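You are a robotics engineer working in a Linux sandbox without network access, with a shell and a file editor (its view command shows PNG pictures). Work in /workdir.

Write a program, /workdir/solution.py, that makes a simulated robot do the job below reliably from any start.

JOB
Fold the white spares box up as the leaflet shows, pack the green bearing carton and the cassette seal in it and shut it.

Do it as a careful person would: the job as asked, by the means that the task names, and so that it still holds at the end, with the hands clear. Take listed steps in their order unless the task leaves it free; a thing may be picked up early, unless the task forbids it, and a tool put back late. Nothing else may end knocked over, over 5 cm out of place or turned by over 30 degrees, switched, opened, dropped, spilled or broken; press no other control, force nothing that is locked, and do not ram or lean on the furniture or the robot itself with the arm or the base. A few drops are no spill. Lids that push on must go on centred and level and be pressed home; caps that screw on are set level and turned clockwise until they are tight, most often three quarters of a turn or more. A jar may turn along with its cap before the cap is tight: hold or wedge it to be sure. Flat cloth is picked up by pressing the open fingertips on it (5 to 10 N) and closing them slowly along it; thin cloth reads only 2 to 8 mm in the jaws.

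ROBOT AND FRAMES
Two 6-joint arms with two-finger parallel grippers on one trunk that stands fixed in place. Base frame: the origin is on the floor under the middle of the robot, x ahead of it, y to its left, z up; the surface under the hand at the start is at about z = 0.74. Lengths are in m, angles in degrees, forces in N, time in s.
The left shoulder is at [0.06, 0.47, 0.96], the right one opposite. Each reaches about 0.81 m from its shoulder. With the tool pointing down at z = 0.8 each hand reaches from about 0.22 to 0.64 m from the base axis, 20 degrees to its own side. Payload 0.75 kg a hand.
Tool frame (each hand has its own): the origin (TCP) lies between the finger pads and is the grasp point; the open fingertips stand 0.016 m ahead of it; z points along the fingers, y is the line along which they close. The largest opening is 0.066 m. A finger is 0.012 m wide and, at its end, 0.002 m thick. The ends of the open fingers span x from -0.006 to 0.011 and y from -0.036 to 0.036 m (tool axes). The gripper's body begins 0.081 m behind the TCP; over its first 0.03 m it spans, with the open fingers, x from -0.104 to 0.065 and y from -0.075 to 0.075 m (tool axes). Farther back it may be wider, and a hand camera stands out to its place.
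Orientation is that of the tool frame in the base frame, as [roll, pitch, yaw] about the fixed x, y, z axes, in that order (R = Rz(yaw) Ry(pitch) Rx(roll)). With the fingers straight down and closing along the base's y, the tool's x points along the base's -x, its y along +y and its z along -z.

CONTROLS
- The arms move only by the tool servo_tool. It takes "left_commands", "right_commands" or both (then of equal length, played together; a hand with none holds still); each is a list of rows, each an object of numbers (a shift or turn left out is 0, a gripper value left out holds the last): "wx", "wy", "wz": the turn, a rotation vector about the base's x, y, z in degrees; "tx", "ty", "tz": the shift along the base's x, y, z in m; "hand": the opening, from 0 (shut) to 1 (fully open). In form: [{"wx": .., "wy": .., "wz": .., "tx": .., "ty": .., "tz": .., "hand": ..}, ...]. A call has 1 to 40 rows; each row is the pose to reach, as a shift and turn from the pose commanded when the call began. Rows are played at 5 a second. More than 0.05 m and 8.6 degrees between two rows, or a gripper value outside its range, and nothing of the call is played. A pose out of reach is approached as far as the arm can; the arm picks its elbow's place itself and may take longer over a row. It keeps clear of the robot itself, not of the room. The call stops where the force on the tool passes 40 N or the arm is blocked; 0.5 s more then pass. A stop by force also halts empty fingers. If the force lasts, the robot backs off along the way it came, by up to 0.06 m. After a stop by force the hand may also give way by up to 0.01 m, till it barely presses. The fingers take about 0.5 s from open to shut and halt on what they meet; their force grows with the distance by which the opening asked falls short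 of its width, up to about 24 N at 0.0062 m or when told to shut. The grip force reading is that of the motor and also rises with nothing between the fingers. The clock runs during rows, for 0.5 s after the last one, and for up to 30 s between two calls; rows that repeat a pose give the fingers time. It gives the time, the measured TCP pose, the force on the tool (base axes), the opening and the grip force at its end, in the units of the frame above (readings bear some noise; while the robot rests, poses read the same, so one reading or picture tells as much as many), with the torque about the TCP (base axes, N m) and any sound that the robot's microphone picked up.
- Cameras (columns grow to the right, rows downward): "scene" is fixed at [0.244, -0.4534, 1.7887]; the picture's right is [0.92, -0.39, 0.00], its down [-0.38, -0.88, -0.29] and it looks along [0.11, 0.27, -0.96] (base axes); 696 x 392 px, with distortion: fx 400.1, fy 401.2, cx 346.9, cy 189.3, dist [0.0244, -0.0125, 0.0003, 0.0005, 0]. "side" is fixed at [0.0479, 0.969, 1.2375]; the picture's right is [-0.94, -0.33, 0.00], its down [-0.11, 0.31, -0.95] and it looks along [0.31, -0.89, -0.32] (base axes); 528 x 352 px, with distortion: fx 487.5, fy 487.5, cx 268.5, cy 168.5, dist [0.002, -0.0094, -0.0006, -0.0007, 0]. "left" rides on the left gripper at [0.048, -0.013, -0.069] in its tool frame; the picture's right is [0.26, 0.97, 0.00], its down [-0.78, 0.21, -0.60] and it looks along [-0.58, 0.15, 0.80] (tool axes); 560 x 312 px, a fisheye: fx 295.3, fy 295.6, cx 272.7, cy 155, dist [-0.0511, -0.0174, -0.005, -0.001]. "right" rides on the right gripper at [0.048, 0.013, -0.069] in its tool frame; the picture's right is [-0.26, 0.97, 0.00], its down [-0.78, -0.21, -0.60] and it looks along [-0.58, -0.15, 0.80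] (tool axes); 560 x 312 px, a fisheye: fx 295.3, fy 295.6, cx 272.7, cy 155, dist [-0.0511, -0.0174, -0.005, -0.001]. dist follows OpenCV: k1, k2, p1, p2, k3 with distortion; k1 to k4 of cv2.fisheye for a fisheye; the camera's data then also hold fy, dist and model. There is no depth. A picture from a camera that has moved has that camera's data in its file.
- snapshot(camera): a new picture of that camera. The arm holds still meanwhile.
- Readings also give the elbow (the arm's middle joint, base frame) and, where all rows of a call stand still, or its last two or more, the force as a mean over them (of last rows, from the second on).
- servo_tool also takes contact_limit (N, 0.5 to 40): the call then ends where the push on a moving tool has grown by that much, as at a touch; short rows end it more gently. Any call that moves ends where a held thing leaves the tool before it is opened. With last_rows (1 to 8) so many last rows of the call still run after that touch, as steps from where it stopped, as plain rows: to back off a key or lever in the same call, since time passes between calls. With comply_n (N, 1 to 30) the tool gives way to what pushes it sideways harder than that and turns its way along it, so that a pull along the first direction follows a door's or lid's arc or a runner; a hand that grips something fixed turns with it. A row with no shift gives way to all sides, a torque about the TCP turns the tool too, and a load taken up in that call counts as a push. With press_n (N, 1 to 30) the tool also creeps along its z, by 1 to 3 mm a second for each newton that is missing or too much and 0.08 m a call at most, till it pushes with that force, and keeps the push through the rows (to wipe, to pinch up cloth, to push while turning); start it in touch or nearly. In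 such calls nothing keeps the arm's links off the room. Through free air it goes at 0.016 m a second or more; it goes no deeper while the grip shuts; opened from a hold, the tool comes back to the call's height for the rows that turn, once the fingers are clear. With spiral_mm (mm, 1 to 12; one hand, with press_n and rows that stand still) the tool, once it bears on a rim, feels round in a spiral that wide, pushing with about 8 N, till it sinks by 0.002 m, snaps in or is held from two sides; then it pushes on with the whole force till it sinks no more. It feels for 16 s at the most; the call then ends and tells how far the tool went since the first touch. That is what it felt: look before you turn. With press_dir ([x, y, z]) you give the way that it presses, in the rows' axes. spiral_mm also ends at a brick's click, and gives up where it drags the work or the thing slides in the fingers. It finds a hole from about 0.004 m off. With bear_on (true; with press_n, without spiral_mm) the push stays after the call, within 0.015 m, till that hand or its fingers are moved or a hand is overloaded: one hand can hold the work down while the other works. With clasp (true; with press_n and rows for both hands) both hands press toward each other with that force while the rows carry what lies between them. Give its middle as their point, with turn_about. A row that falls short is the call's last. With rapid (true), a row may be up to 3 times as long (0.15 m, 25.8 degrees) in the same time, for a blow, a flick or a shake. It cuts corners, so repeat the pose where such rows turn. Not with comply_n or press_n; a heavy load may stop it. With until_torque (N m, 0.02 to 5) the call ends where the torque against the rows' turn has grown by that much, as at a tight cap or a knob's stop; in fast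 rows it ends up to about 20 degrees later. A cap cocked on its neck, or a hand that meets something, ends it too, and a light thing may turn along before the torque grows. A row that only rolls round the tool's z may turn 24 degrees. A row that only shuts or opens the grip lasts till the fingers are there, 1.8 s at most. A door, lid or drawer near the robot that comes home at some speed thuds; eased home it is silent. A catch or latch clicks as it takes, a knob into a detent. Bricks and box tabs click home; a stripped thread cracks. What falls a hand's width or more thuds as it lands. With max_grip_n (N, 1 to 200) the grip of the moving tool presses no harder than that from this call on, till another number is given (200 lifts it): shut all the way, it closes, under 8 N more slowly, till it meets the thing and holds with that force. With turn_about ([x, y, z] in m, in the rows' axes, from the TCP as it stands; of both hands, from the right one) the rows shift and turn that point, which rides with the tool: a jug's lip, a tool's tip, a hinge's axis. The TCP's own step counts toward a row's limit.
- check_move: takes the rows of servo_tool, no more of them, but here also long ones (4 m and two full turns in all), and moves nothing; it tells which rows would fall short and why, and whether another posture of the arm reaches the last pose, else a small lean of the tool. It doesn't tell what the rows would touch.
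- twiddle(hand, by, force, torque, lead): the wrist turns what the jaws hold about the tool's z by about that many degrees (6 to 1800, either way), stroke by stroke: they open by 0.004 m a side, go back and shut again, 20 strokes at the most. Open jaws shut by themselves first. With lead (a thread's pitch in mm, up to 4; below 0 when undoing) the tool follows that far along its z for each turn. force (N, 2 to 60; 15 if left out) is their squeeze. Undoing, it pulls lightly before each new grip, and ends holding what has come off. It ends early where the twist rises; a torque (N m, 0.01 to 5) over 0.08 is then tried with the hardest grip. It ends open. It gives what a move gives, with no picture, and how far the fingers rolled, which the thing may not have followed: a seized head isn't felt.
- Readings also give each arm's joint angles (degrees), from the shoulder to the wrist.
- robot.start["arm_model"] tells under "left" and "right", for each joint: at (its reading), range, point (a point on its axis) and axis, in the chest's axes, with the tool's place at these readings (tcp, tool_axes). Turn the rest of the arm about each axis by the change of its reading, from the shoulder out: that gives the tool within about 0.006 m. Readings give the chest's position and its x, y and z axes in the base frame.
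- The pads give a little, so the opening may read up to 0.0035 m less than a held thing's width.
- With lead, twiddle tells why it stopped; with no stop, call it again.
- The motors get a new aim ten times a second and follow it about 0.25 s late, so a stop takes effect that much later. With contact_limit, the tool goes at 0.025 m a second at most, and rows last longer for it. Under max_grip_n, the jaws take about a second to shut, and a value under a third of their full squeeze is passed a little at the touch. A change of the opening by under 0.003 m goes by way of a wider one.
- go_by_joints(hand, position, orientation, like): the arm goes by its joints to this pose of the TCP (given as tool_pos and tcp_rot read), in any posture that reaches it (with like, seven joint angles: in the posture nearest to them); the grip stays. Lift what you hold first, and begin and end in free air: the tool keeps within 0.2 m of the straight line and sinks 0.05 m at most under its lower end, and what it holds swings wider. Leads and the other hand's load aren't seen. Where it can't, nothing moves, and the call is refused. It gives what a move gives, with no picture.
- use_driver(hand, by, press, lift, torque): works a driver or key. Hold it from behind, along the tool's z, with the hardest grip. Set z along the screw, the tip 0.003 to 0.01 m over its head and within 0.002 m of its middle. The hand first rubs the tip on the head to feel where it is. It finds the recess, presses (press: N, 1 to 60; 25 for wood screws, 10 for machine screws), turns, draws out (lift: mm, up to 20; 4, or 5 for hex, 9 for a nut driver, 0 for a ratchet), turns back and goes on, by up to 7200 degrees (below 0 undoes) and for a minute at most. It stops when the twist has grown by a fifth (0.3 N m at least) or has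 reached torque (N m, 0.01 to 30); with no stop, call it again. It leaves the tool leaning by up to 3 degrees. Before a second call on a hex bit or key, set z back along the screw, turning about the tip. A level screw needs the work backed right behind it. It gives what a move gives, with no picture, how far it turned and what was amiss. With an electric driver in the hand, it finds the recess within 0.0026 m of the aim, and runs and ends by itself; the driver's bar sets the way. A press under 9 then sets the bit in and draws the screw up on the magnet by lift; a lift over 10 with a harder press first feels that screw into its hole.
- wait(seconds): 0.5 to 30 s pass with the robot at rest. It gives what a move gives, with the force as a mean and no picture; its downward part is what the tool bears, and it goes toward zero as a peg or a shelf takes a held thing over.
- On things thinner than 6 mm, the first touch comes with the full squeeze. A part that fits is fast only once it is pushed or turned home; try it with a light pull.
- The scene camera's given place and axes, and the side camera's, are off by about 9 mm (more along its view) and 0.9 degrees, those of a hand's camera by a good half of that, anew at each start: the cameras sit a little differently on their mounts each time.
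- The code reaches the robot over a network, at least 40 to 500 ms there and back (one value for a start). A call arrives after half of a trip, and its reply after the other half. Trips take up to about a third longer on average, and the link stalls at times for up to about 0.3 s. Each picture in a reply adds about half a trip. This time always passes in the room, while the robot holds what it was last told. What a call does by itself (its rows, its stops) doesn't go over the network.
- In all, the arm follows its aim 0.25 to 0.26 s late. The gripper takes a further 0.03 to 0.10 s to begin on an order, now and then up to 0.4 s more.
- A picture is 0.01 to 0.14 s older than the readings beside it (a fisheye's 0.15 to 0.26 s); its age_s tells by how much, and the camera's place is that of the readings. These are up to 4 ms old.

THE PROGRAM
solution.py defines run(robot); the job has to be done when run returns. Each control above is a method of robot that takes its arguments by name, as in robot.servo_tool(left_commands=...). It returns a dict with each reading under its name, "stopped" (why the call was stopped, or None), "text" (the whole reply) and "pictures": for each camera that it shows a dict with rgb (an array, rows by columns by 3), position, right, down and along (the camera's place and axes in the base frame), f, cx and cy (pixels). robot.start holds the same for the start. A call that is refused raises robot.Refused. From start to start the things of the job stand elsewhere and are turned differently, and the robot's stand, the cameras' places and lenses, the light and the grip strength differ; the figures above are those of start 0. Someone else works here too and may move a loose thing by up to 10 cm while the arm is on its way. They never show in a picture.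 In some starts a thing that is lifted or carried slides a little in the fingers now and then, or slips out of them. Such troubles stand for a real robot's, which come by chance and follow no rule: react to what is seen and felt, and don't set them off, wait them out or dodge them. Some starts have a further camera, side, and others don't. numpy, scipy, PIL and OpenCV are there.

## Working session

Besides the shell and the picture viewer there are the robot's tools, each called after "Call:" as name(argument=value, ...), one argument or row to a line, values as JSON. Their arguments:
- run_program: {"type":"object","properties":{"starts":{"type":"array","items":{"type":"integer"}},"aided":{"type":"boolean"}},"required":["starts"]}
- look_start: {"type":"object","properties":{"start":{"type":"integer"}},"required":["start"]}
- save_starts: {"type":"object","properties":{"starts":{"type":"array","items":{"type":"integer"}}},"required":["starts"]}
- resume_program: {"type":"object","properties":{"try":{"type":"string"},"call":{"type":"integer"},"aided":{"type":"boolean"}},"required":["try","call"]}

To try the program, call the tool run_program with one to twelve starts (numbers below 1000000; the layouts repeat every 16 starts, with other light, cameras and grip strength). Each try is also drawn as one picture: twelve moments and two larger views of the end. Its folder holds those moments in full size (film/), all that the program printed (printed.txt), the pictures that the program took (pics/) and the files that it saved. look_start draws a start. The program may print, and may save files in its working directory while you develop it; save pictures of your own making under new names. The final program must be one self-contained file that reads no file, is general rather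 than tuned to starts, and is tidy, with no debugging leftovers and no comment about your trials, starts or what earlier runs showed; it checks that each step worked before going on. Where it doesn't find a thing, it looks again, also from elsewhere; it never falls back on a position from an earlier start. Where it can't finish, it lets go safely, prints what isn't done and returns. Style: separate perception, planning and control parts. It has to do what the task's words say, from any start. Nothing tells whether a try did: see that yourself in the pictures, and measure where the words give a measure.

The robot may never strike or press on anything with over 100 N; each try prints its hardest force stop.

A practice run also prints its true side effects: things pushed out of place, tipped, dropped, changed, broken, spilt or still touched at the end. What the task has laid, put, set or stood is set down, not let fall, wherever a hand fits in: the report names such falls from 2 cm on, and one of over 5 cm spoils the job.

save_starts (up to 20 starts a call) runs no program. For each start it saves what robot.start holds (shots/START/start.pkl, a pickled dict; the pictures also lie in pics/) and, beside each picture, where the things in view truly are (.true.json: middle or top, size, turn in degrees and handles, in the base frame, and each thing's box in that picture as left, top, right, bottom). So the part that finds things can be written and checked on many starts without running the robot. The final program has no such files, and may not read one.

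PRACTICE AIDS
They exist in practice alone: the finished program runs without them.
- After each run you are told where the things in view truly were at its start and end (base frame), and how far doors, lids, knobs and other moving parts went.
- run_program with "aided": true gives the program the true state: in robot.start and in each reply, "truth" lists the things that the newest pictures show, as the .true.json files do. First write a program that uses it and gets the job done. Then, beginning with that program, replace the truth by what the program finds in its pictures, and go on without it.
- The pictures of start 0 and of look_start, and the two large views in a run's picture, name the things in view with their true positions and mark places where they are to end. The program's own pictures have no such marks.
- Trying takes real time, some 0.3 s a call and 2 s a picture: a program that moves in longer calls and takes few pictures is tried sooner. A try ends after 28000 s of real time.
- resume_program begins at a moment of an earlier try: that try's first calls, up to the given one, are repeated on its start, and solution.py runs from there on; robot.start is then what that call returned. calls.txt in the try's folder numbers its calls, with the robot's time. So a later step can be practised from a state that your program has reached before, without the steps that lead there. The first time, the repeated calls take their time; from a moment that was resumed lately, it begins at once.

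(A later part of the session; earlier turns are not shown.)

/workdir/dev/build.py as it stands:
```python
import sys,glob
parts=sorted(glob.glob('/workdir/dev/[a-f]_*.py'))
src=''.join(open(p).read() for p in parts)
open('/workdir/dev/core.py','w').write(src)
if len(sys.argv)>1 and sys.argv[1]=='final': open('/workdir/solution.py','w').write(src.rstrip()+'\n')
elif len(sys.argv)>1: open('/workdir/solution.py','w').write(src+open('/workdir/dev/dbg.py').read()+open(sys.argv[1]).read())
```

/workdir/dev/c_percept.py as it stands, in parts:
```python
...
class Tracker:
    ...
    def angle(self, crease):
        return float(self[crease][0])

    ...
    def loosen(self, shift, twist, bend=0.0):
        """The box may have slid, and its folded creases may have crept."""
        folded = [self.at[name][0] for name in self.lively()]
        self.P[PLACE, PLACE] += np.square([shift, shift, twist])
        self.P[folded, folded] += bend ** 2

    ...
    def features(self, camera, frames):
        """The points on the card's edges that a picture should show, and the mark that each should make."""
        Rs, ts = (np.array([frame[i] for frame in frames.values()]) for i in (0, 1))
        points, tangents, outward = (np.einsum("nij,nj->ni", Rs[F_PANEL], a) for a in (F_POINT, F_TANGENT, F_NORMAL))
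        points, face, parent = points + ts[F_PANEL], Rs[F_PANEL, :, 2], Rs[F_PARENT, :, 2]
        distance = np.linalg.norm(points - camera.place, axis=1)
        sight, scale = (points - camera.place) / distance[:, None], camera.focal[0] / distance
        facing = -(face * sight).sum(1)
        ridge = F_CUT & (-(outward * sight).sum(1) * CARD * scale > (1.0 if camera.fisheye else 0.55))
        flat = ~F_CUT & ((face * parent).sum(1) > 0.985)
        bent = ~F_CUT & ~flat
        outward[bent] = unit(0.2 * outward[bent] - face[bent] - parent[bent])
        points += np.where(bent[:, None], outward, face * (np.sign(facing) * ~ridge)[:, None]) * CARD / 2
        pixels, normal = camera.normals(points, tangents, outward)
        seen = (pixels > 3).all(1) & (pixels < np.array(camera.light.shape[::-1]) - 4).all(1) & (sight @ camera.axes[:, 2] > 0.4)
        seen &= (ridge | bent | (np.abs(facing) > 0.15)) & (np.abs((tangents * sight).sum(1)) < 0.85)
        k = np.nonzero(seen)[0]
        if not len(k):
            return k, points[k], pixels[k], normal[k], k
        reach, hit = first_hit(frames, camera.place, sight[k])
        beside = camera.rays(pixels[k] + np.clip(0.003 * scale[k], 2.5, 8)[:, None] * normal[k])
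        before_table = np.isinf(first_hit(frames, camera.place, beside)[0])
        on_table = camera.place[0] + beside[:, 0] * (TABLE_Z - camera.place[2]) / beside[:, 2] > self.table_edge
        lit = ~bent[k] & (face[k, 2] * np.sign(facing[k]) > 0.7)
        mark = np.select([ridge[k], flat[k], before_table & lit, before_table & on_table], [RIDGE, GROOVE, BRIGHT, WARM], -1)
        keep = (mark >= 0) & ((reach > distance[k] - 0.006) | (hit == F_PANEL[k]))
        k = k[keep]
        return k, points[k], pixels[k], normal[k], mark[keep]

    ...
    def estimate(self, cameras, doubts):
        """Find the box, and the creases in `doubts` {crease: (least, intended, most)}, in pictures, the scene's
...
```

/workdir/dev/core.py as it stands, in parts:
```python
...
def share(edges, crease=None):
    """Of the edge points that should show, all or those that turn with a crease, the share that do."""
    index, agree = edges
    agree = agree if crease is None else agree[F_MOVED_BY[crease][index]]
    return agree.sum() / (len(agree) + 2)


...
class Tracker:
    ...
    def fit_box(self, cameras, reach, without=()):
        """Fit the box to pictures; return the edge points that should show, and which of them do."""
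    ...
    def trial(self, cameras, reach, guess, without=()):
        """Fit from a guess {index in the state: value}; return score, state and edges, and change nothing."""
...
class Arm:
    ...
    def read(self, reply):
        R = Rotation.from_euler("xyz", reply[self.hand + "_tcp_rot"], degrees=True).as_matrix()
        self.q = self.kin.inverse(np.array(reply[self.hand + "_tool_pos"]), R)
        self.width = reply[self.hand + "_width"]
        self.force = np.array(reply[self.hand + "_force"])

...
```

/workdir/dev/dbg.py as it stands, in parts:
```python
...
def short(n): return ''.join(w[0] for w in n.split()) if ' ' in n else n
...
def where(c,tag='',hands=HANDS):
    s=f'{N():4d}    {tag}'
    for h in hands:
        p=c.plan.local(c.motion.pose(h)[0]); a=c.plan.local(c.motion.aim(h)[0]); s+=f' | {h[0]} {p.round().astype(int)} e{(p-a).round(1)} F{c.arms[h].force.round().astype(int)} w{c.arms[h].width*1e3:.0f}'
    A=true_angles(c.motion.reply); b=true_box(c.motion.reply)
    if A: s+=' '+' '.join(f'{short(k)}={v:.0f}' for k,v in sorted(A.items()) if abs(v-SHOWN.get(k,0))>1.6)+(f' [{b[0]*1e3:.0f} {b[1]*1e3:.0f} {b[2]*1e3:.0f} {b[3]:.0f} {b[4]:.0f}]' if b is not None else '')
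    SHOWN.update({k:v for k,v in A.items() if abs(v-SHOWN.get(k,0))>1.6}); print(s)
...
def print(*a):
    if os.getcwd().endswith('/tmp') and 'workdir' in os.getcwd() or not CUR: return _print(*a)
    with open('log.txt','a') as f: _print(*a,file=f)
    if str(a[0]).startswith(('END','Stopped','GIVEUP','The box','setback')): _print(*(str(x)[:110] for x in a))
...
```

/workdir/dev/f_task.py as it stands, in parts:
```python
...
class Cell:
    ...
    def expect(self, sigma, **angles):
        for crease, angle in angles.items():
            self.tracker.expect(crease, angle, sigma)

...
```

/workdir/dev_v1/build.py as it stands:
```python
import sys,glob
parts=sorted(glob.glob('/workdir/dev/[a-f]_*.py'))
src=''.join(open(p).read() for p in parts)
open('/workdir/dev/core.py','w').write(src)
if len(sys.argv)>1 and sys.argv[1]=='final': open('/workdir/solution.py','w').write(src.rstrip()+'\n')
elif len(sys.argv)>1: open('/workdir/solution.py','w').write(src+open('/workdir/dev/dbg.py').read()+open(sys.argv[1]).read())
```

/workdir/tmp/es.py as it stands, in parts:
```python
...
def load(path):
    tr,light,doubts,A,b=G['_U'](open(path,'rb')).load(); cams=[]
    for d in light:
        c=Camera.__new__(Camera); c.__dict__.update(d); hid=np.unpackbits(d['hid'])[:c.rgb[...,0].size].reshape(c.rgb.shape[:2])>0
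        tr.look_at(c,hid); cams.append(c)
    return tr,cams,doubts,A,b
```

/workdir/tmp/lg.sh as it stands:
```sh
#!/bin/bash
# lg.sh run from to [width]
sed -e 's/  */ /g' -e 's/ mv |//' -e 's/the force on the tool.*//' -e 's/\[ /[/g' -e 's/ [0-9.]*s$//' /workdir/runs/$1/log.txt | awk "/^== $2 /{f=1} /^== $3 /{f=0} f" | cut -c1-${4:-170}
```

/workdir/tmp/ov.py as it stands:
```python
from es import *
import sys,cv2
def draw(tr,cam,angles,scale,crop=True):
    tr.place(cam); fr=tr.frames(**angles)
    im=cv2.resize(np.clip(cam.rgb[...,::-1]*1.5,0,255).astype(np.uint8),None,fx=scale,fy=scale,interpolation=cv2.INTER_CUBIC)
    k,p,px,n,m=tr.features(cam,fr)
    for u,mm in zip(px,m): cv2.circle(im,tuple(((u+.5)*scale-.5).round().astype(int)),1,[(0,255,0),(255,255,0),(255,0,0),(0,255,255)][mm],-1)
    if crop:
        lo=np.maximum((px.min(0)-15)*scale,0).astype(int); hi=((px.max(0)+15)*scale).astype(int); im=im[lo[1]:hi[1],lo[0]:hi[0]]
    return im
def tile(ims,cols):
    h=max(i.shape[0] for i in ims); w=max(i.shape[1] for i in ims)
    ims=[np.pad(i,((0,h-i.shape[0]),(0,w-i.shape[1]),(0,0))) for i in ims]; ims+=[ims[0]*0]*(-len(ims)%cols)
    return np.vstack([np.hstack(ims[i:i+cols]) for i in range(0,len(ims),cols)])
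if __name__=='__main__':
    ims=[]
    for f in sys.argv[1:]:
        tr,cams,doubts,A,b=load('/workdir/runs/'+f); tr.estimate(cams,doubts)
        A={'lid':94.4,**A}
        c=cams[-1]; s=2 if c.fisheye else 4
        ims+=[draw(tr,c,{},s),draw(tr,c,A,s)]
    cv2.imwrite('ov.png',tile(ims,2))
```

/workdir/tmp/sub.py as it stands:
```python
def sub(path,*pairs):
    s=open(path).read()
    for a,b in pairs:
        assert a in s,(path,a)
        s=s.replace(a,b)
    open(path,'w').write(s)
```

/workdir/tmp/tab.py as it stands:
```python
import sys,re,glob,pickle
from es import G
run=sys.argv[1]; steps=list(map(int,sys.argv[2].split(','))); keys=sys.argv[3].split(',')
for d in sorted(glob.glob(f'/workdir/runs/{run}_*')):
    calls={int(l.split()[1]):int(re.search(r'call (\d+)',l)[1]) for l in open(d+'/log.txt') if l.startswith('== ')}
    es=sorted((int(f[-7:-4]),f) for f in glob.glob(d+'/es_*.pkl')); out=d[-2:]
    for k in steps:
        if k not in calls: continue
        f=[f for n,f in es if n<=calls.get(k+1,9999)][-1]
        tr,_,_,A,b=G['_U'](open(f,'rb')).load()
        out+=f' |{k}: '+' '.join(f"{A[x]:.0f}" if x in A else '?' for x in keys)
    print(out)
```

```bash
cd /workdir/tmp; cat es.py; cat ov2.py | head -30; python tab.py 060 10,14,17 "front,rim,inner,back,lid,flap" ; for s in 33 35 36 37 39 40 41 42 44 46; do echo "# $s"; ./lg.sh 060_start$s 17 99 200 | grep -E "est.*back=.*lid=.*flap=" | grep -v " l0" | cut -c1-150| head -3; done
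```

```text
"""load(es file) -> tracker, cameras, doubts, true angles, true box"""
import sys,types,pickle,os,glob,numpy as np
mod=types.ModuleType('solx'); sys.modules['solx']=mod; G=mod.__dict__
exec(compile(open('/workdir/dev/core.py').read()+open('/workdir/dev/dbg.py').read(),'solution.py','exec'),G)
globals().update({k:v for k,v in G.items() if k[0]!='_' and k!='print'})
def load(path):
    tr,light,doubts,A,b=G['_U'](open(path,'rb')).load(); cams=[]
    for d in light:
        c=Camera.__new__(Camera); c.__dict__.update(d); hid=np.unpackbits(d['hid'])[:c.rgb[...,0].size].reshape(c.rgb.shape[:2])>0
        tr.look_at(c,hid); cams.append(c)
    return tr,cams,doubts,A,b
from ov import *
ims=[]
for f in sys.argv[1:]:
    tr,cams,doubts,A,b=load('/workdir/runs/'+f); tr.estimate(cams,doubts)
    for c in cams: ims.append(draw(tr,c,{},3 if not c.fisheye else 1,crop=not c.fisheye))
cv2.imwrite('ov.png',tile(ims,2))
32 |10: ? ? ? -0 12 1 |14: ? ? ? 34 6 56 |17: ? ? ? 4 5 60
33 |10: ? ? ? -0 12 0 |14: ? ? ? 38 19 54 |17: ? ? ? 88 ? ?
35 |10: ? ? ? 0 10 1 |14: ? ? ? 39 17 54 |17: ? ? ? 88 ? ?
36 |10: ? ? ? -0 12 0 |14: ? ? ? 38 16 55 |17: ? ? ? 88 ? ?
37 |10: ? ? ? -0 12 0 |14: ? ? ? 39 15 54 |17: ? ? ? 88 ? ?
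39 |10: ? ? ? -0 12 0 |14: ? ? ? 39 19 54 |17: ? ? ? 88 ? ?
40 |10: ? ? ? -0 11 0 |14: ? ? ? 40 19 54 |17: ? ? ? 88 ? ?
41 |10: ? ? ? -0 12 0 |14: ? ? ? 37 11 56 |17: ? ? ? 82 ? ?
42 |10: ? ? ? -0 12 1 |14: ? ? ? 38 14 55 |17: ? ? ? 88 ? ?
44 |10: ? ? ? -0 12 0 |14: ? ? ? 39 19 53 |17: ? ? ? 88 ? ?
45
46 |10: ? ? ? -0 12 0 |14: ? ? ? 38 15 54 |17: ? ? ? 88 ? ?
# 33
 576 est s0.75/262 box [336.8 -120.9 20.5] err [-0.2 -2.9 0.5] back=79~2.5(0.65)T88 lid=81~3.1(0.65) flap=50~7.4(0.92)
 578 est s0.75/260 r0.66/59 box [336.6 -120.5 20.5] err [-0.4 -2.5 0.5] back=79~2.2(0.65)T88 lid=80~2.9(0.65) flap=50~7.4(0.83)
 580 est s0.75/260 r0.67/93 box [336.5 -120.3 20.5] err [-0.5 -2.3 0.5] back=80~2.0(0.65)T88 lid=79~2.5(0.66) flap=51~6.5(0.72)
# 35
 666 est s0.80/269 box [344.6 -133.6 21.1] err [-1.4 2.4 0.1] back=75~1.2(0.83)T88 lid=88~2.0(0.79) flap=92~10.0(0.90) nbe=82~2.0T90
 668 est s0.85/277 r0.72/101 box [344.3 -133.8 21.2] err [-1.7 2.2 0.2] back=76~0.7(0.80)T88 lid=97~0.9(0.77) flap=50~2.7(0.57) nbe=83~1.3T90
# 36
 552 est s0.82/301 box [352.2 -146.3 19.1] err [1.2 -11.3 -0.9] back=89~0.9(0.75)T88 lid=77~3.8(0.70) flap=93~10.0(0.10)
 554 est s0.75/324 r0.69/124 box [352.2 -146.3 19.2] err [1.2 -11.3 -0.8] back=89~1.3(0.64)T88 lid=85~1.4(0.61) flap=98~10.0(0.00)
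 556 est s0.84/301 r0.64/117 box [352. -146.3 19.2] err [1. -11.3 -0.8] back=88~1.2(0.69)T88 lid=91~1.2(0.66) flap=100~10.0(0.86)
# 37
 575 est s0.83/223 box [340.8 -123.6 20.4] err [-0.2 -7.6 0.4] back=89~1.1(0.86)T88 lid=78~1.7(0.88) flap=81~1.7(0.93) nbe=81~2.5T90
 577 est s0.75/255 r0.67/126 box [340.7 -123.5 20.5] err [-0.3 -7.5 0.5] back=88~1.0(0.63)T88 lid=87~1.1(0.64) flap=71~1.7(0.93) nbe=81~2.5T90
# 39
 517 est s0.86/278 box [348.5 -135. 18.9] err [-0.5 -7. -0.1] back=87~0.7(0.85)T88 lid=86~1.1(0.83) flap=73~1.7(0.85) nbe=83~1.9T90
# 40
 550 est s0.77/226 box [364.8 -116.4 20.1] err [2.8 -3.4 1.1] back=89~1.3(0.82)T88 lid=71~1.9(0.82) flap=7~8.7(0.95) nbe=84~2.4T90
 552 est s0.78/227 r0.70/60 box [364.7 -116.3 20.1] err [2.7 -3.3 1.1] back=89~1.0(0.78)T88 lid=71~1.3(0.78) flap=9~3.0(0.83) nbe=84~2.4T90
 554 est s0.72/200 r0.77/126 box [364.7 -116.4 20.1] err [2.7 -3.4 1.1] back=90~1.0(0.76)T88 lid=74~2.3(0.76) flap=96~9.9(0.89) nbe=84~2.4T90
# 41
 562 est s0.72/191 box [370.9 -133.2 22.5] err [1.9 3.8 1.5] back=81~2.2(0.64)T83 lid=74~3.9(0.64)T62 flap=61~5.7(0.73)
 564 est s0.69/180 r0.88/91 box [371.2 -134.2 22.4] err [2.2 2.8 1.4] back=83~1.4(0.77)T83 lid=56~1.6(0.77)T62 flap=48~4.6(0.67)
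 566 est s0.83/204 r0.90/68 box [371.4 -134.6 22.5] err [2.4 2.4 1.5] back=84~1.1(0.94)T83 lid=60~1.4(0.94)T62 flap=10~5.5(0.85)
# 42
 530 est s0.73/274 box [345.2 -118.7 19.1] err [6.2 -7.7 0.1] back=89~1.2(0.64)T88 lid=76~2.8(0.54) flap=100~10.0(0.03) nbe=83~2.4T89
 532 est s0.78/322 r0.70/116 box [345. -118.3 19.2] err [6. -7.3 0.2] back=88~0.7(0.69)T88 lid=87~0.8(0.63) flap=69~1.6(0.00) nbe=83~2.4T89
# 44
 569 est s0.78/205 box [346.6 -116.2 21.3] err [-1.4 2.8 0.3] back=85~2.3(0.76)T88 lid=82~3.0(0.76) flap=74~1.7(0.83)
 571 est s0.65/209 r0.79/113 box [346.8 -117. 21.4] err [-1.2 2. 0.4] back=86~1.3(0.64)T88 lid=90~1.5(0.65) flap=100~10.0(0.00)
 574 est s0.79/232 r0.65/118 box [346.8 -117.1 21.5] err [-1.2 1.9 0.5] back=87~1.2(0.76)T88 lid=92~1.2(0.74) flap=67~1.2(0.94)
# 46
 734 est s0.80/291 box [347.3 -134.1 21.5] err [1.3 -10.1 0.5] back=92~1.4(0.72)T88 lid=75~6.5(0.63) flap=83~5.0(0.93) nbe=83~2.4T91
 736 est s0.83/300 r0.72/120 box [347. -133.8 21.5] err [1. -9.8 0.5] back=92~0.8(0.77)T88 lid=82~0.9(0.73) flap=75~1.4(0.00) nbe=83~2.4T91
```

```bash
cd /workdir/tmp; cat ov.py; cat > sh1.py <<'E'
from ov import *
ims=[]
for f in sys.argv[1:]:
    tr,cams,doubts,A,b=load('/workdir/runs/'+f)
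    for k,v in dict(back=88,lid=94,flap=86,front=89.5).items(): tr.expect(k,v,0.05)
    r=tr.trial(cams,0.013,{}); tr.x,tr.P=r[1:3]; tr.fit_box(cams,0.004); print(f,r[0],share(r[3]))
    for c in cams: ims.append(draw(tr,c,{},4 if not c.fisheye else 1,crop=not c.fisheye))
cv2.imwrite('ov.png',tile(ims,2))
E
python sh1.py 060_start40/es_554.pkl 060_start33/es_580.pkl
```

```text
from es import *
import sys,cv2
def draw(tr,cam,angles,scale,crop=True):
    tr.place(cam); fr=tr.frames(**angles)
    im=cv2.resize(np.clip(cam.rgb[...,::-1]*1.5,0,255).astype(np.uint8),None,fx=scale,fy=scale,interpolation=cv2.INTER_CUBIC)
    k,p,px,n,m=tr.features(cam,fr)
    for u,mm in zip(px,m): cv2.circle(im,tuple(((u+.5)*scale-.5).round().astype(int)),1,[(0,255,0),(255,255,0),(255,0,0),(0,255,255)][mm],-1)
    if crop:
        lo=np.maximum((px.min(0)-15)*scale,0).astype(int); hi=((px.max(0)+15)*scale).astype(int); im=im[lo[1]:hi[1],lo[0]:hi[0]]
    return im
def tile(ims,cols):
    h=max(i.shape[0] for i in ims); w=max(i.shape[1] for i in ims)
    ims=[np.pad(i,((0,h-i.shape[0]),(0,w-i.shape[1]),(0,0))) for i in ims]; ims+=[ims[0]*0]*(-len(ims)%cols)
    return np.vstack([np.hstack(ims[i:i+cols]) for i in range(0,len(ims),cols)])
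if __name__=='__main__':
    ims=[]
    for f in sys.argv[1:]:
        tr,cams,doubts,A,b=load('/workdir/runs/'+f); tr.estimate(cams,doubts)
        A={'lid':94.4,**A}
        c=cams[-1]; s=2 if c.fisheye else 4
        ims+=[draw(tr,c,{},s),draw(tr,c,A,s)]
    cv2.imwrite('ov.png',tile(ims,2))
060_start40/es_554.pkl 77.29972953326092 0.6404833836858006
060_start33/es_580.pkl 56.262403083382694 0.46618357487922707
```

View /workdir/tmp/ov.png

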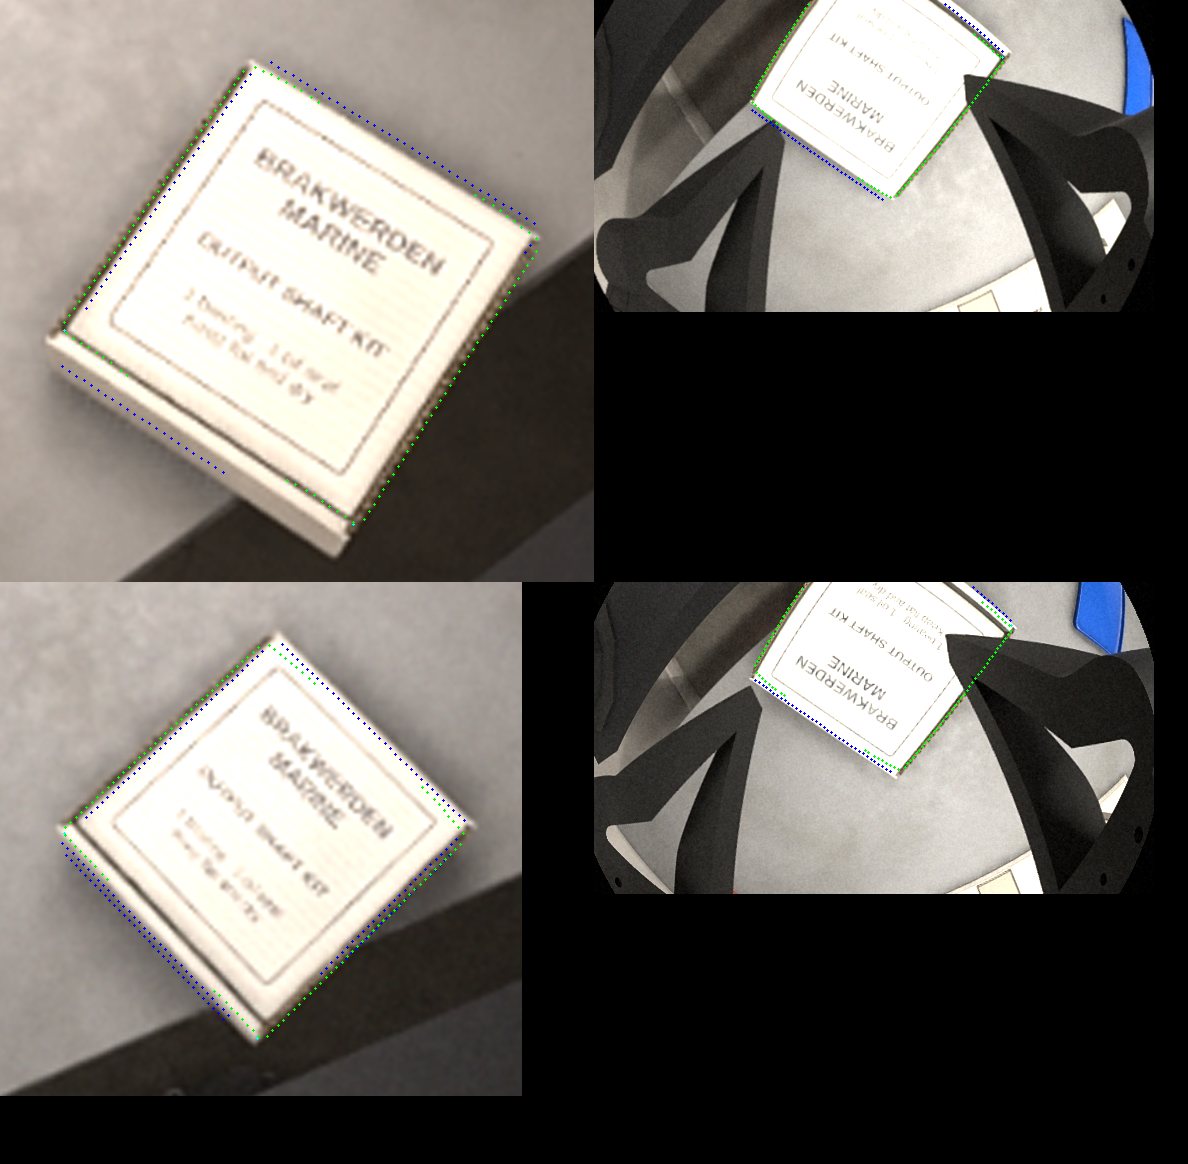

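```bash
cd /workdir/tmp; ls -t *.py | head -40 | tr '\n' ' '; echo; for s in 33 36 40 41 42 46; do echo "# $s"; ./lg.sh 060_start$s 9 99 200 | grep -E "^==|est" | sed -E 's/.*err \[([^]]*)\].*/\1/; s/^(== [0-9]+).*/\1/' | awk '{ if ($1=="==") printf "|%s: ", $2; else printf "%s ", $2 } END{print ""}'; done
```

```text
sh1.py t.py ov2.py tab.py x.py ov.py s8.py s7.py e7.py e6.py f3.py f2.py e5.py e4.py s6.py e3.py e2.py e1.py t11.py t10.py s5.py s4.py t9.py s3.py t4.py t3.py es.py s2.py sub.py s1.py st.py t2.py t1.py x_pack.py sagfit.py lay.py fr.py fing.py tips.py cal.py 
# 33
|9: -3.6 -3.7 -3.7 -3.9 -3.8 -3.3 -3.3 -3.5 |10: -3.5 -3.6 -2.7 -3.1 -3.1 |11: -3.2 -3.6 -3.3 -3. -2.9 |12: -2.7 -3.1 -2.8 -3.6 -3. -3.3 |13: -3.8 -3.1 -3. -3.5 -3.5 |14: -3.3 -3.7 -3.8 -3.9 -3.9 |15: -3.9 -3.9 -4. |16: -3.9 -3.3 -3.4 |17: -3.5 -4.1 -4.4 -2.9 -2.5 -2.3 -3.1 -3.8 -3.8 -10.4 -17.4 -17. -16.9 -17. -17. -16.4 -16.1 -11.7 -14.1 -15.1 -15.1 -15.1 
# 36
|9: -5.5 -5.5 -5.4 -4.6 -5.2 -5.3 |10: -5.2 -4.9 -4.9 -5.2 -5.1 |11: -5. -5.3 -6.2 -5.8 -5.8 |12: -5.6 -5.3 -4.9 -6.5 -5.7 -5.8 |13: -5.6 -6.9 -6.2 -6.2 -6.6 -6.5 |14: -5.3 -6.2 -7. -6.8 -6.7 |15: -6.8 -6.3 -6.5 |16: -6.3 -5.8 -6.2 |17: -5.8 -5.4 -9.9 -11.3 -11.3 -11.3 
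# 40
|9: 4.6 4.3 4.3 4. 4. 3.8 3.6 3.5 |10: 3.7 3.8 4. 3.8 3.8 |11: 4. 3.4 3.7 3.5 |12: 3.5 3. 3. 2.9 2.8 2.9 |13: 2.8 2.9 2.8 2.1 2.2 2.4 |14: 3.1 2.4 2.9 2.9 2.9 |15: 3. 3.1 2.9 |16: 2.9 3.2 3.3 |17: 3.2 2.8 -3.4 -3.4 -3.3 -3.4 -4. -3.9 -3.6 -4.1 -4. -3.8 
# 41
|9: 5. 4.8 4.9 4.9 5.2 4.8 |10: 5. 5.4 4.5 4.4 |11: 4.5 4.9 4.7 4.7 |12: 4.9 4.8 4.8 4.1 -4.2 |13: -4.6 4.5 4.6 4.4 4.7 |14: 4.5 4.9 4. 3.9 3.8 |15: 3.5 4.5 4.5 5.1 4.3 |16: 3.8 3.8 4.1 |17: 4.1 3.7 -4.8 3.8 2.8 2.4 3. 3.3 -1.1 -9.7 -9.1 -9.5 -9.5 -11.9 -42.4 -41. -40.9 -41.4 -39.9 -39.9 -39.9 
# 42
|9: -0.8 -0.7 -0.7 -0.4 0.4 -0.6 |10: -0.7 -0.5 -0.5 -0.5 -0.5 |11: -0.5 -0.8 -0.7 -0.4 -0.5 |12: -1.1 -0.9 -0.8 -0.6 -0.9 -1.1 |13: -1.6 -0.8 -0. -0.9 -0.8 |14: -0.4 -0.9 -1.5 -1.5 |15: -1.3 -0.7 -1.9 |16: -1.9 -1.7 -1.2 |17: -1. -1.6 -2.4 -7.7 -7.3 
# 46
|9: -1. -1.1 -1.1 -0.6 -0.6 -0.6 -1.1 -0.8 -0.9 |10: -0.9 -0.8 -0.6 -0.6 -0.3 -0.3 |11: -0.3 -0.8 -0.9 -0.9 |12: -0.7 -1.3 -0.9 -1. -1.4 |13: -1.8 -1.9 -1.4 -2.4 -1.9 -1.7 |14: -1.9 -2.1 -2. -1.9 |15: -1.6 -1.3 -2.3 |16: -2.1 -1.7 -2.3 |17: -2.3 -1.3 -8. -10.1 -9.8 
```

```bash
cd /workdir/tmp; cp ../dev/c_percept.py c_percept.bak; python - <<'E'
from sub import sub
sub('../dev/c_percept.py',("""        lit = ~bent[k] & (face[k, 2] * np.sign(facing[k]) > 0.7)
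""","""        lit = np.where(bent, np.any([((n * sight).sum(1) > 0) & (n[:, 2] < -0.7) for n in (face, parent)], 0),
                       face[:, 2] * np.sign(facing) > 0.7)[k]
"""))
E
cd ..; python dev/build.py; cd tmp; cat > sh2.py <<'E'
from ov import *
import re
# mid-shut peek and final looks
for s in sys.argv[1:]:
    d=f'/workdir/runs/060_start{s}'; L=open(d+'/log.txt').read().split('== 17')[1]
    ns=[int(l.split()[0]) for l in L.split('\n') if ' est ' in l][:6]
    out=[]
    for n in ns:
        tr,cams,doubts,A,b=load(f'{d}/es_{n:03d}.pkl')
        tr.expect('front',89.5,0.05)
        if len(doubts)==1: doubts={'lid':(40,52,64)}; tr.expect('lid',52,4); tr.loosen(0.004,0.5)
        e=tr.estimate(cams,doubts)
        out.append(f"{n}: dy{(tr.x[1]-b[1])*1e3:.1f} "+' '.join(f"{k}={tr.angle(k):.0f}"+(f"T{A[k]:.0f}" if k in A else '') for k in ('back','lid') if k in doubts))
    print(s,' | '.join(out),flush=True)
E
(OMP_NUM_THREADS=1 python sh2.py 33 36 40 41 42 > a.txt &  OMP_NUM_THREADS=1 python sh2.py 35 37 39 44 46 > b.txt; wait); cat a.txt b.txt
```

```text
33 536: dy-3.2  | 542: dy-3.7  | 554: dy-1.4 lid=54T53 | 576: dy-2.6 back=86T88 lid=93 | 578: dy-2.1 back=85T88 lid=72 | 580: dy-2.9 back=86T88 lid=91
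36 518: dy-6.2  | 525: dy-5.8  | 533: dy-5.5 lid=54T53 | 552: dy-6.2 back=88T88 lid=88 | 554: dy-11.1 back=93T88 lid=84 | 556: dy-11.1 back=93T88 lid=85
40 515: dy3.2  | 521: dy2.8  | 529: dy3.3 lid=52T51 | 550: dy-3.2 back=95T88 lid=84 | 552: dy-3.4 back=95T88 lid=84 | 554: dy-3.4 back=95T88 lid=83
41 524: dy4.3  | 531: dy3.8  | 539: dy4.6 lid=50T46 | 562: dy4.5 back=83T83 lid=62T62 | 564: dy4.6 back=83T83 lid=62T62 | 566: dy4.4 back=83T83 lid=62T62
42 491: dy-1.4  | 498: dy-2.0  | 511: dy-1.2 lid=56T56 | 530: dy-1.7 back=88T88 lid=93 | 532: dy-7.2 back=94T88 lid=87
35 630: dy1.9  | 637: dy2.2  | 647: dy2.7 lid=54T54 | 666: dy2.3 back=103T88 lid=77 | 668: dy2.3 back=102T88 lid=77
37 543: dy-1.1  | 549: dy-1.4  | 557: dy0.1 lid=55T53 | 575: dy-1.6 back=87T88 lid=92 | 577: dy-7.3 back=94T88 lid=86
39 486: dy-2.3  | 491: dy-2.6  | 499: dy-2.2 lid=52T50 | 517: dy-7.0 back=93T88 lid=88
44 533: dy2.5  | 540: dy2.5  | 550: dy3.0 lid=55T54 | 569: dy2.5 back=87T88 lid=94 | 571: dy2.4 back=87T88 lid=93 | 574: dy2.3 back=87T88 lid=91
46 700: dy-2.6  | 707: dy-1.5  | 716: dy-1.5 lid=48T47 | 734: dy-2.2 back=88T88 lid=83 | 736: dy-10.0 back=97T88 lid=85
```

```bash
cd /workdir/tmp; cat > reg.py <<'E'
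from es import *
import re
part=int(sys.argv[1]); run=sys.argv[2]; every=int(sys.argv[3])
rows=[]
for d in sorted(glob.glob(f'/workdir/runs/{run}_*'))[part::2]:
    step=-1; k=0
    for l in open(d+'/log.txt'):
        if l.startswith('== '): step=int(l.split()[1])
        if ' est ' not in l or step<0 or step>16: continue
        n=int(l.split()[0]); p=f'{d}/es_{n:03d}.pkl'
        if '~' not in l or '(' not in l: continue
        k+=1
        if k%every: continue
        tr,cams,doubts,A,b=load(p)
        old={m[0]:float(m[1]) for m in re.findall(r'(\w+)=(-?\d+)~',l)}
        e=tr.estimate(cams,doubts)
        for c in doubts:
            if c in A and short(c) in old: print(d[-2:],n,step,short(c),round(old[short(c)]-A[c]),round(tr.angle(c)-A[c]),flush=True)
E
cp ../dev/core.py core_keep.py; (OMP_NUM_THREADS=1 python reg.py 0 060 2 > a.txt 2>&1 &  OMP_NUM_THREADS=1 python reg.py 1 060 2 > b.txt 2>&1 &) ; sleep 2; ./lg.sh 060_start46 1 2 190 | head -48
```

```text
== 1 crease the far side: call 88 t=220.90
 91 est s1.00/301 l0.80/89 box [404. -220.1 -14.7] err [-1. -0.1 -0.7]
 97 est s0.99/269 r1.00/51 box [403.9 -220.3 -14.7] err [-1.1 -0.3 -0.7]
 100 l [-70 175 9] e[1.1 -2.2 4.3] F[-4 7 16] w0 | r [2 -124 3] e[1.5 1.4 0.8] F[-1 -1 16] w0 front=-0 [405 -220 741 -14 0]
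 105 est s1.00/328 box [430. -237.2 -17.2] err [-1. -0.2 -0.2]
 108 est s1.00/230 r0.79/33 box [430.2 -237. -17.2] err [-0.8 -0. -0.2]
 111 r [109 91 3] e[-2.1 -1.1 0.3] F[-2 0 22] w0 far=0 [432 -237 742 -17 0]
 116 est s1.00/220 l0.87/157 box [430.3 -237.7 -17.1] err [-1.7 -0.7 -0.1]
 ! 124 stopped in row 3 (left hand): 
setback: stopped in row 3 (left hand): 
 125 l [-129 73 26] e[-0.1 0.2 -0.1] F[2 -6 -2] w66 [432 -237 742 -17 0]
 127 r [109 92 6] e[-0.1 2.3 1.8] F[-5 -2 3] w16 [429 -240 741 -17 0]
 132 est s1.00/328 box [427.4 -241.1 -17.4] err [-1.6 -0.1 -0.4] far=0~3.4(0.97) near=16~2.6(0.97)T17
 134 est s1.00/328 r0.81/134 box [427.1 -241. -17.4] err [-1.9 0. -0.4] far=0~0.7(0.84) near=16~2.6(0.97)T17
 138 est s0.99/226 r0.96/27 box [427.2 -241. -17.3] err [-1.8 0. -0.3]
 144 r [107 91 3] e[0.1 -1.7 0.1] F[2 4 26] w0 [429 -241 742 -17 0]
 149 est s1.00/219 l0.89/157 box [427.2 -241.3 -17.3] err [-1.8 -0.3 -0.3]
 ! 154 stopped in row 4 (left hand): 
setback: stopped in row 4 (left hand): 
 155 l [-121 71 26] e[-0.1 0.2 -0.2] F[2 -6 -1] w66 [429 -241 742 -17 0]
 157 r [106 93 6] e[-0.4 1.9 1.6] F[11 6 -2] w16 [426 -244 741 -17 0]
 162 est s1.00/328 box [423.1 -245.4 -17.6] err [-1.9 -0.4 -0.6] far=0~3.4(0.97) near=16~2.7(0.97)T17
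 164 est s1.00/328 r0.81/131 box [422.8 -245.9 -17.6] err [-2.2 -0.9 -0.6] far=1~0.7(0.84) near=16~2.6(0.97)T17
 168 est s1.00/237 r1.00/14 box [422.8 -245.9 -17.5] err [-2.2 -0.9 -0.5]
 171 r [112 71 3] e[0.6 0.5 0.5] F[-7 -3 22] w0 [425 -245 742 -17 0]
 176 est s0.99/226 l0.76/120 box [422.7 -246.1 -17.5] err [-2.3 -1.1 -0.5]
 ! 182 stopped in row 4 (left hand): 
setback: stopped in row 4 (left hand): 
 183 l [-124 72 26] e[-0.1 0.2 -0.2] F[1 -5 -1] w66 [425 -245 741 -17 0]
 185 r [112 70 4] e[0.3 -0.2 -0. ] F[1 0 0] w16 [423 -246 741 -17 0]
 190 est s1.00/328 box [421.2 -247. -17.5] err [-1.8 -1. -0.5] far=0~3.4(0.97) near=16~2.6(0.97)T17
 192 est s1.00/328 r0.81/134 box [421.2 -246.9 -17.5] err [-1.8 -0.9 -0.5] far=0~0.7(0.84) near=16~2.6(0.97)T17
 196 est s1.00/238 r1.00/15 box [421.3 -246.9 -17.5] err [-1.7 -0.9 -0.5]
 199 r [111 72 3] e[0.2 1.7 0.3] F[1 0 25] w0 [423 -246 742 -17 0]
 204 est s0.99/227 l0.79/119 box [421.3 -247. -17.5] err [-1.7 -1. -0.5]
 208 l [-101 78 87] e[-3.8 -1.3 -1.7] F[1 -6 -7] w66 back=4 far=12 near=28 [425 -246 762 -17 12]
 210 l [-98 82 86] e[-0.6 1.9 -2.5] F[1 -2 2] w66 far=14 front=3 near=22 [425 -248 764 -17 14]
 212 l [-126 83 25] e[4.5 4.1 1.1] F[3 -10 -6] w65 back=0 far=20 front=1 [427 -249 741 -18 0]
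 217 est s1.00/327 box [424.6 -250. -17.7] err [-2.4 -1. 0.3] far=-6~2.8(0.97) near=20~2.3(0.97)T22
 219 est s1.00/327 r0.79/114 box [424.8 -250. -17.8] err [-2.2 -1. 0.2] far=20~1.0(0.83) near=10~3.3(0.97)T22
```

```bash
cd /workdir/runs/060_start46; grep -nE "^ +! (124|154|182) " -A1 log.txt | cut -c1-420; sed -n '115,126p' calls.txt | cut -c1-260; cd /workdir/tmp; ./lg.sh 060_start46 3 4 190 | head -30
```

```text
36:   ! 124 stopped in row 3 (left hand): the force on the tool passed its limit at 40 N (th []
37-setback: stopped in row 3 (left hand): the force on the tool passed its limit at 40 N (the readings are from after the stop); the commanded pose is now the measured one
--
45:   ! 154 stopped in row 4 (left hand): the force on the tool passed its limit at 40 N (th []
46-setback: stopped in row 4 (left hand): the force on the tool passed its limit at 40 N (the readings are from after the stop); the commanded pose is now the measured one
--
54:   ! 182 stopped in row 4 (left hand): the force on the tool passed its limit at 40 N (th []
55-setback: stopped in row 4 (left hand): the force on the tool passed its limit at 40 N (the readings are from after the stop); the commanded pose is now the measured one
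115 282.2 s snapshot
116 282.5 s snapshot
117 284.0 s servo_tool
118 285.0 s servo_tool
119 286.1 s servo_tool
120 286.9 s servo_tool
121 287.8 s servo_tool
122 288.6 s servo_tool
123 289.5 s servo_tool
124 290.7 s servo_tool
125 292.1 s servo_tool
126 294.0 s servo_tool
== 3 raise the near side: call 251 t=639.40
 254 est s1.00/262 r0.91/79 box [431.4 -234.1 -19.5] err [-2.6 -1.1 -0.5]
 257 r [-119 -42 4] e[3.5 -1.5 -0.4] F[6 2 2] w48 [431 -232 741 -19 0]
 ! 258 stopped in row 3 (right hand): the held thing left the tool; the commanded pose []
setback: stopped in row 3 (right hand): the held thing left the tool; the commanded pose is now the measured one
 259 r [-123 -41 5] e[-0.1 -1. 0.2] F[-2 -1 0] w58 near=21 [432 -232 741 -20 0]
 262 est s1.00/315 box [429.6 -233.3 -19.8] err [-2.4 -1.3 0.2] near=20~3.0(0.97)T21 nfe=0~2.4(0.89) nbe=-0~2.3(0.90)T0
 264 est s1.00/314 r0.77/176 box [429.5 -233. -19.8] err [-2.5 -1. 0.2] near=19~0.9(0.96)T21 nfe=0~2.4(0.89) nbe=0~1.3(0.85)T0
 268 est s1.00/263 r0.91/78 box [429.4 -233.2 -19.8] err [-2.6 -1.2 0.2]
 272 r [-121 -44 4] e[2.4 -4. 0. ] F[5 2 3] w49 [430 -231 741 -20 0]
 ! 273 stopped in row 3 (right hand): the held thing left the tool; the commanded pose []
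setback: stopped in row 3 (right hand): the held thing left the tool; the commanded pose is now the measured one
 274 r [-123 -43 5] e[0.3 1. 0.2] F[2 2 0] w58 [431 -231 741 -20 0]
 277 est s1.00/314 box [428.3 -232.2 -19.9] err [-2.7 -1.2 0.1] near=20~2.9(0.97)T21 nfe=0~2.4(0.89) nbe=0~2.3(0.89)T0
 279 est s1.00/314 r0.77/174 box [428.6 -232.2 -19.9] err [-2.4 -1.2 0.1] near=20~0.9(0.97)T21 nfe=1~2.4(0.89) nbe=0~1.3(0.88)T0
 283 est s1.00/266 r0.89/62 box [428.6 -232.1 -19.9] err [-2.4 -1.1 0.1]
 285 r [-120 0 4] e[3.3 -0. -0. ] F[4 4 1] w48 [429 -230 741 -19 0]
 286 r [-112 3 33] e[5.2 2.6 3.3] F[1 0 -2] w6 near=73 [426 -228 741 -20 0]
 291 r [-98 0 35] e[-0.3 -0.3 -1.8] F[5 3 -3] w2 near=90 nbe=-12 nfe=-12 [429 -232 742 -20 0]
 292 r [-98 0 36] e[-0.2 0.2 -1. ] F[4 3 -3] w30 near=88 [429 -232 742 -20 0]
 295 est s0.98/314 box [426.7 -232.6 -20. ] err [-2.3 -0.6 -0. ] near=88~0.7(0.89)T88 nfe=-10~1.5(0.85) nbe=-18~2.3(0.46)T-12
```

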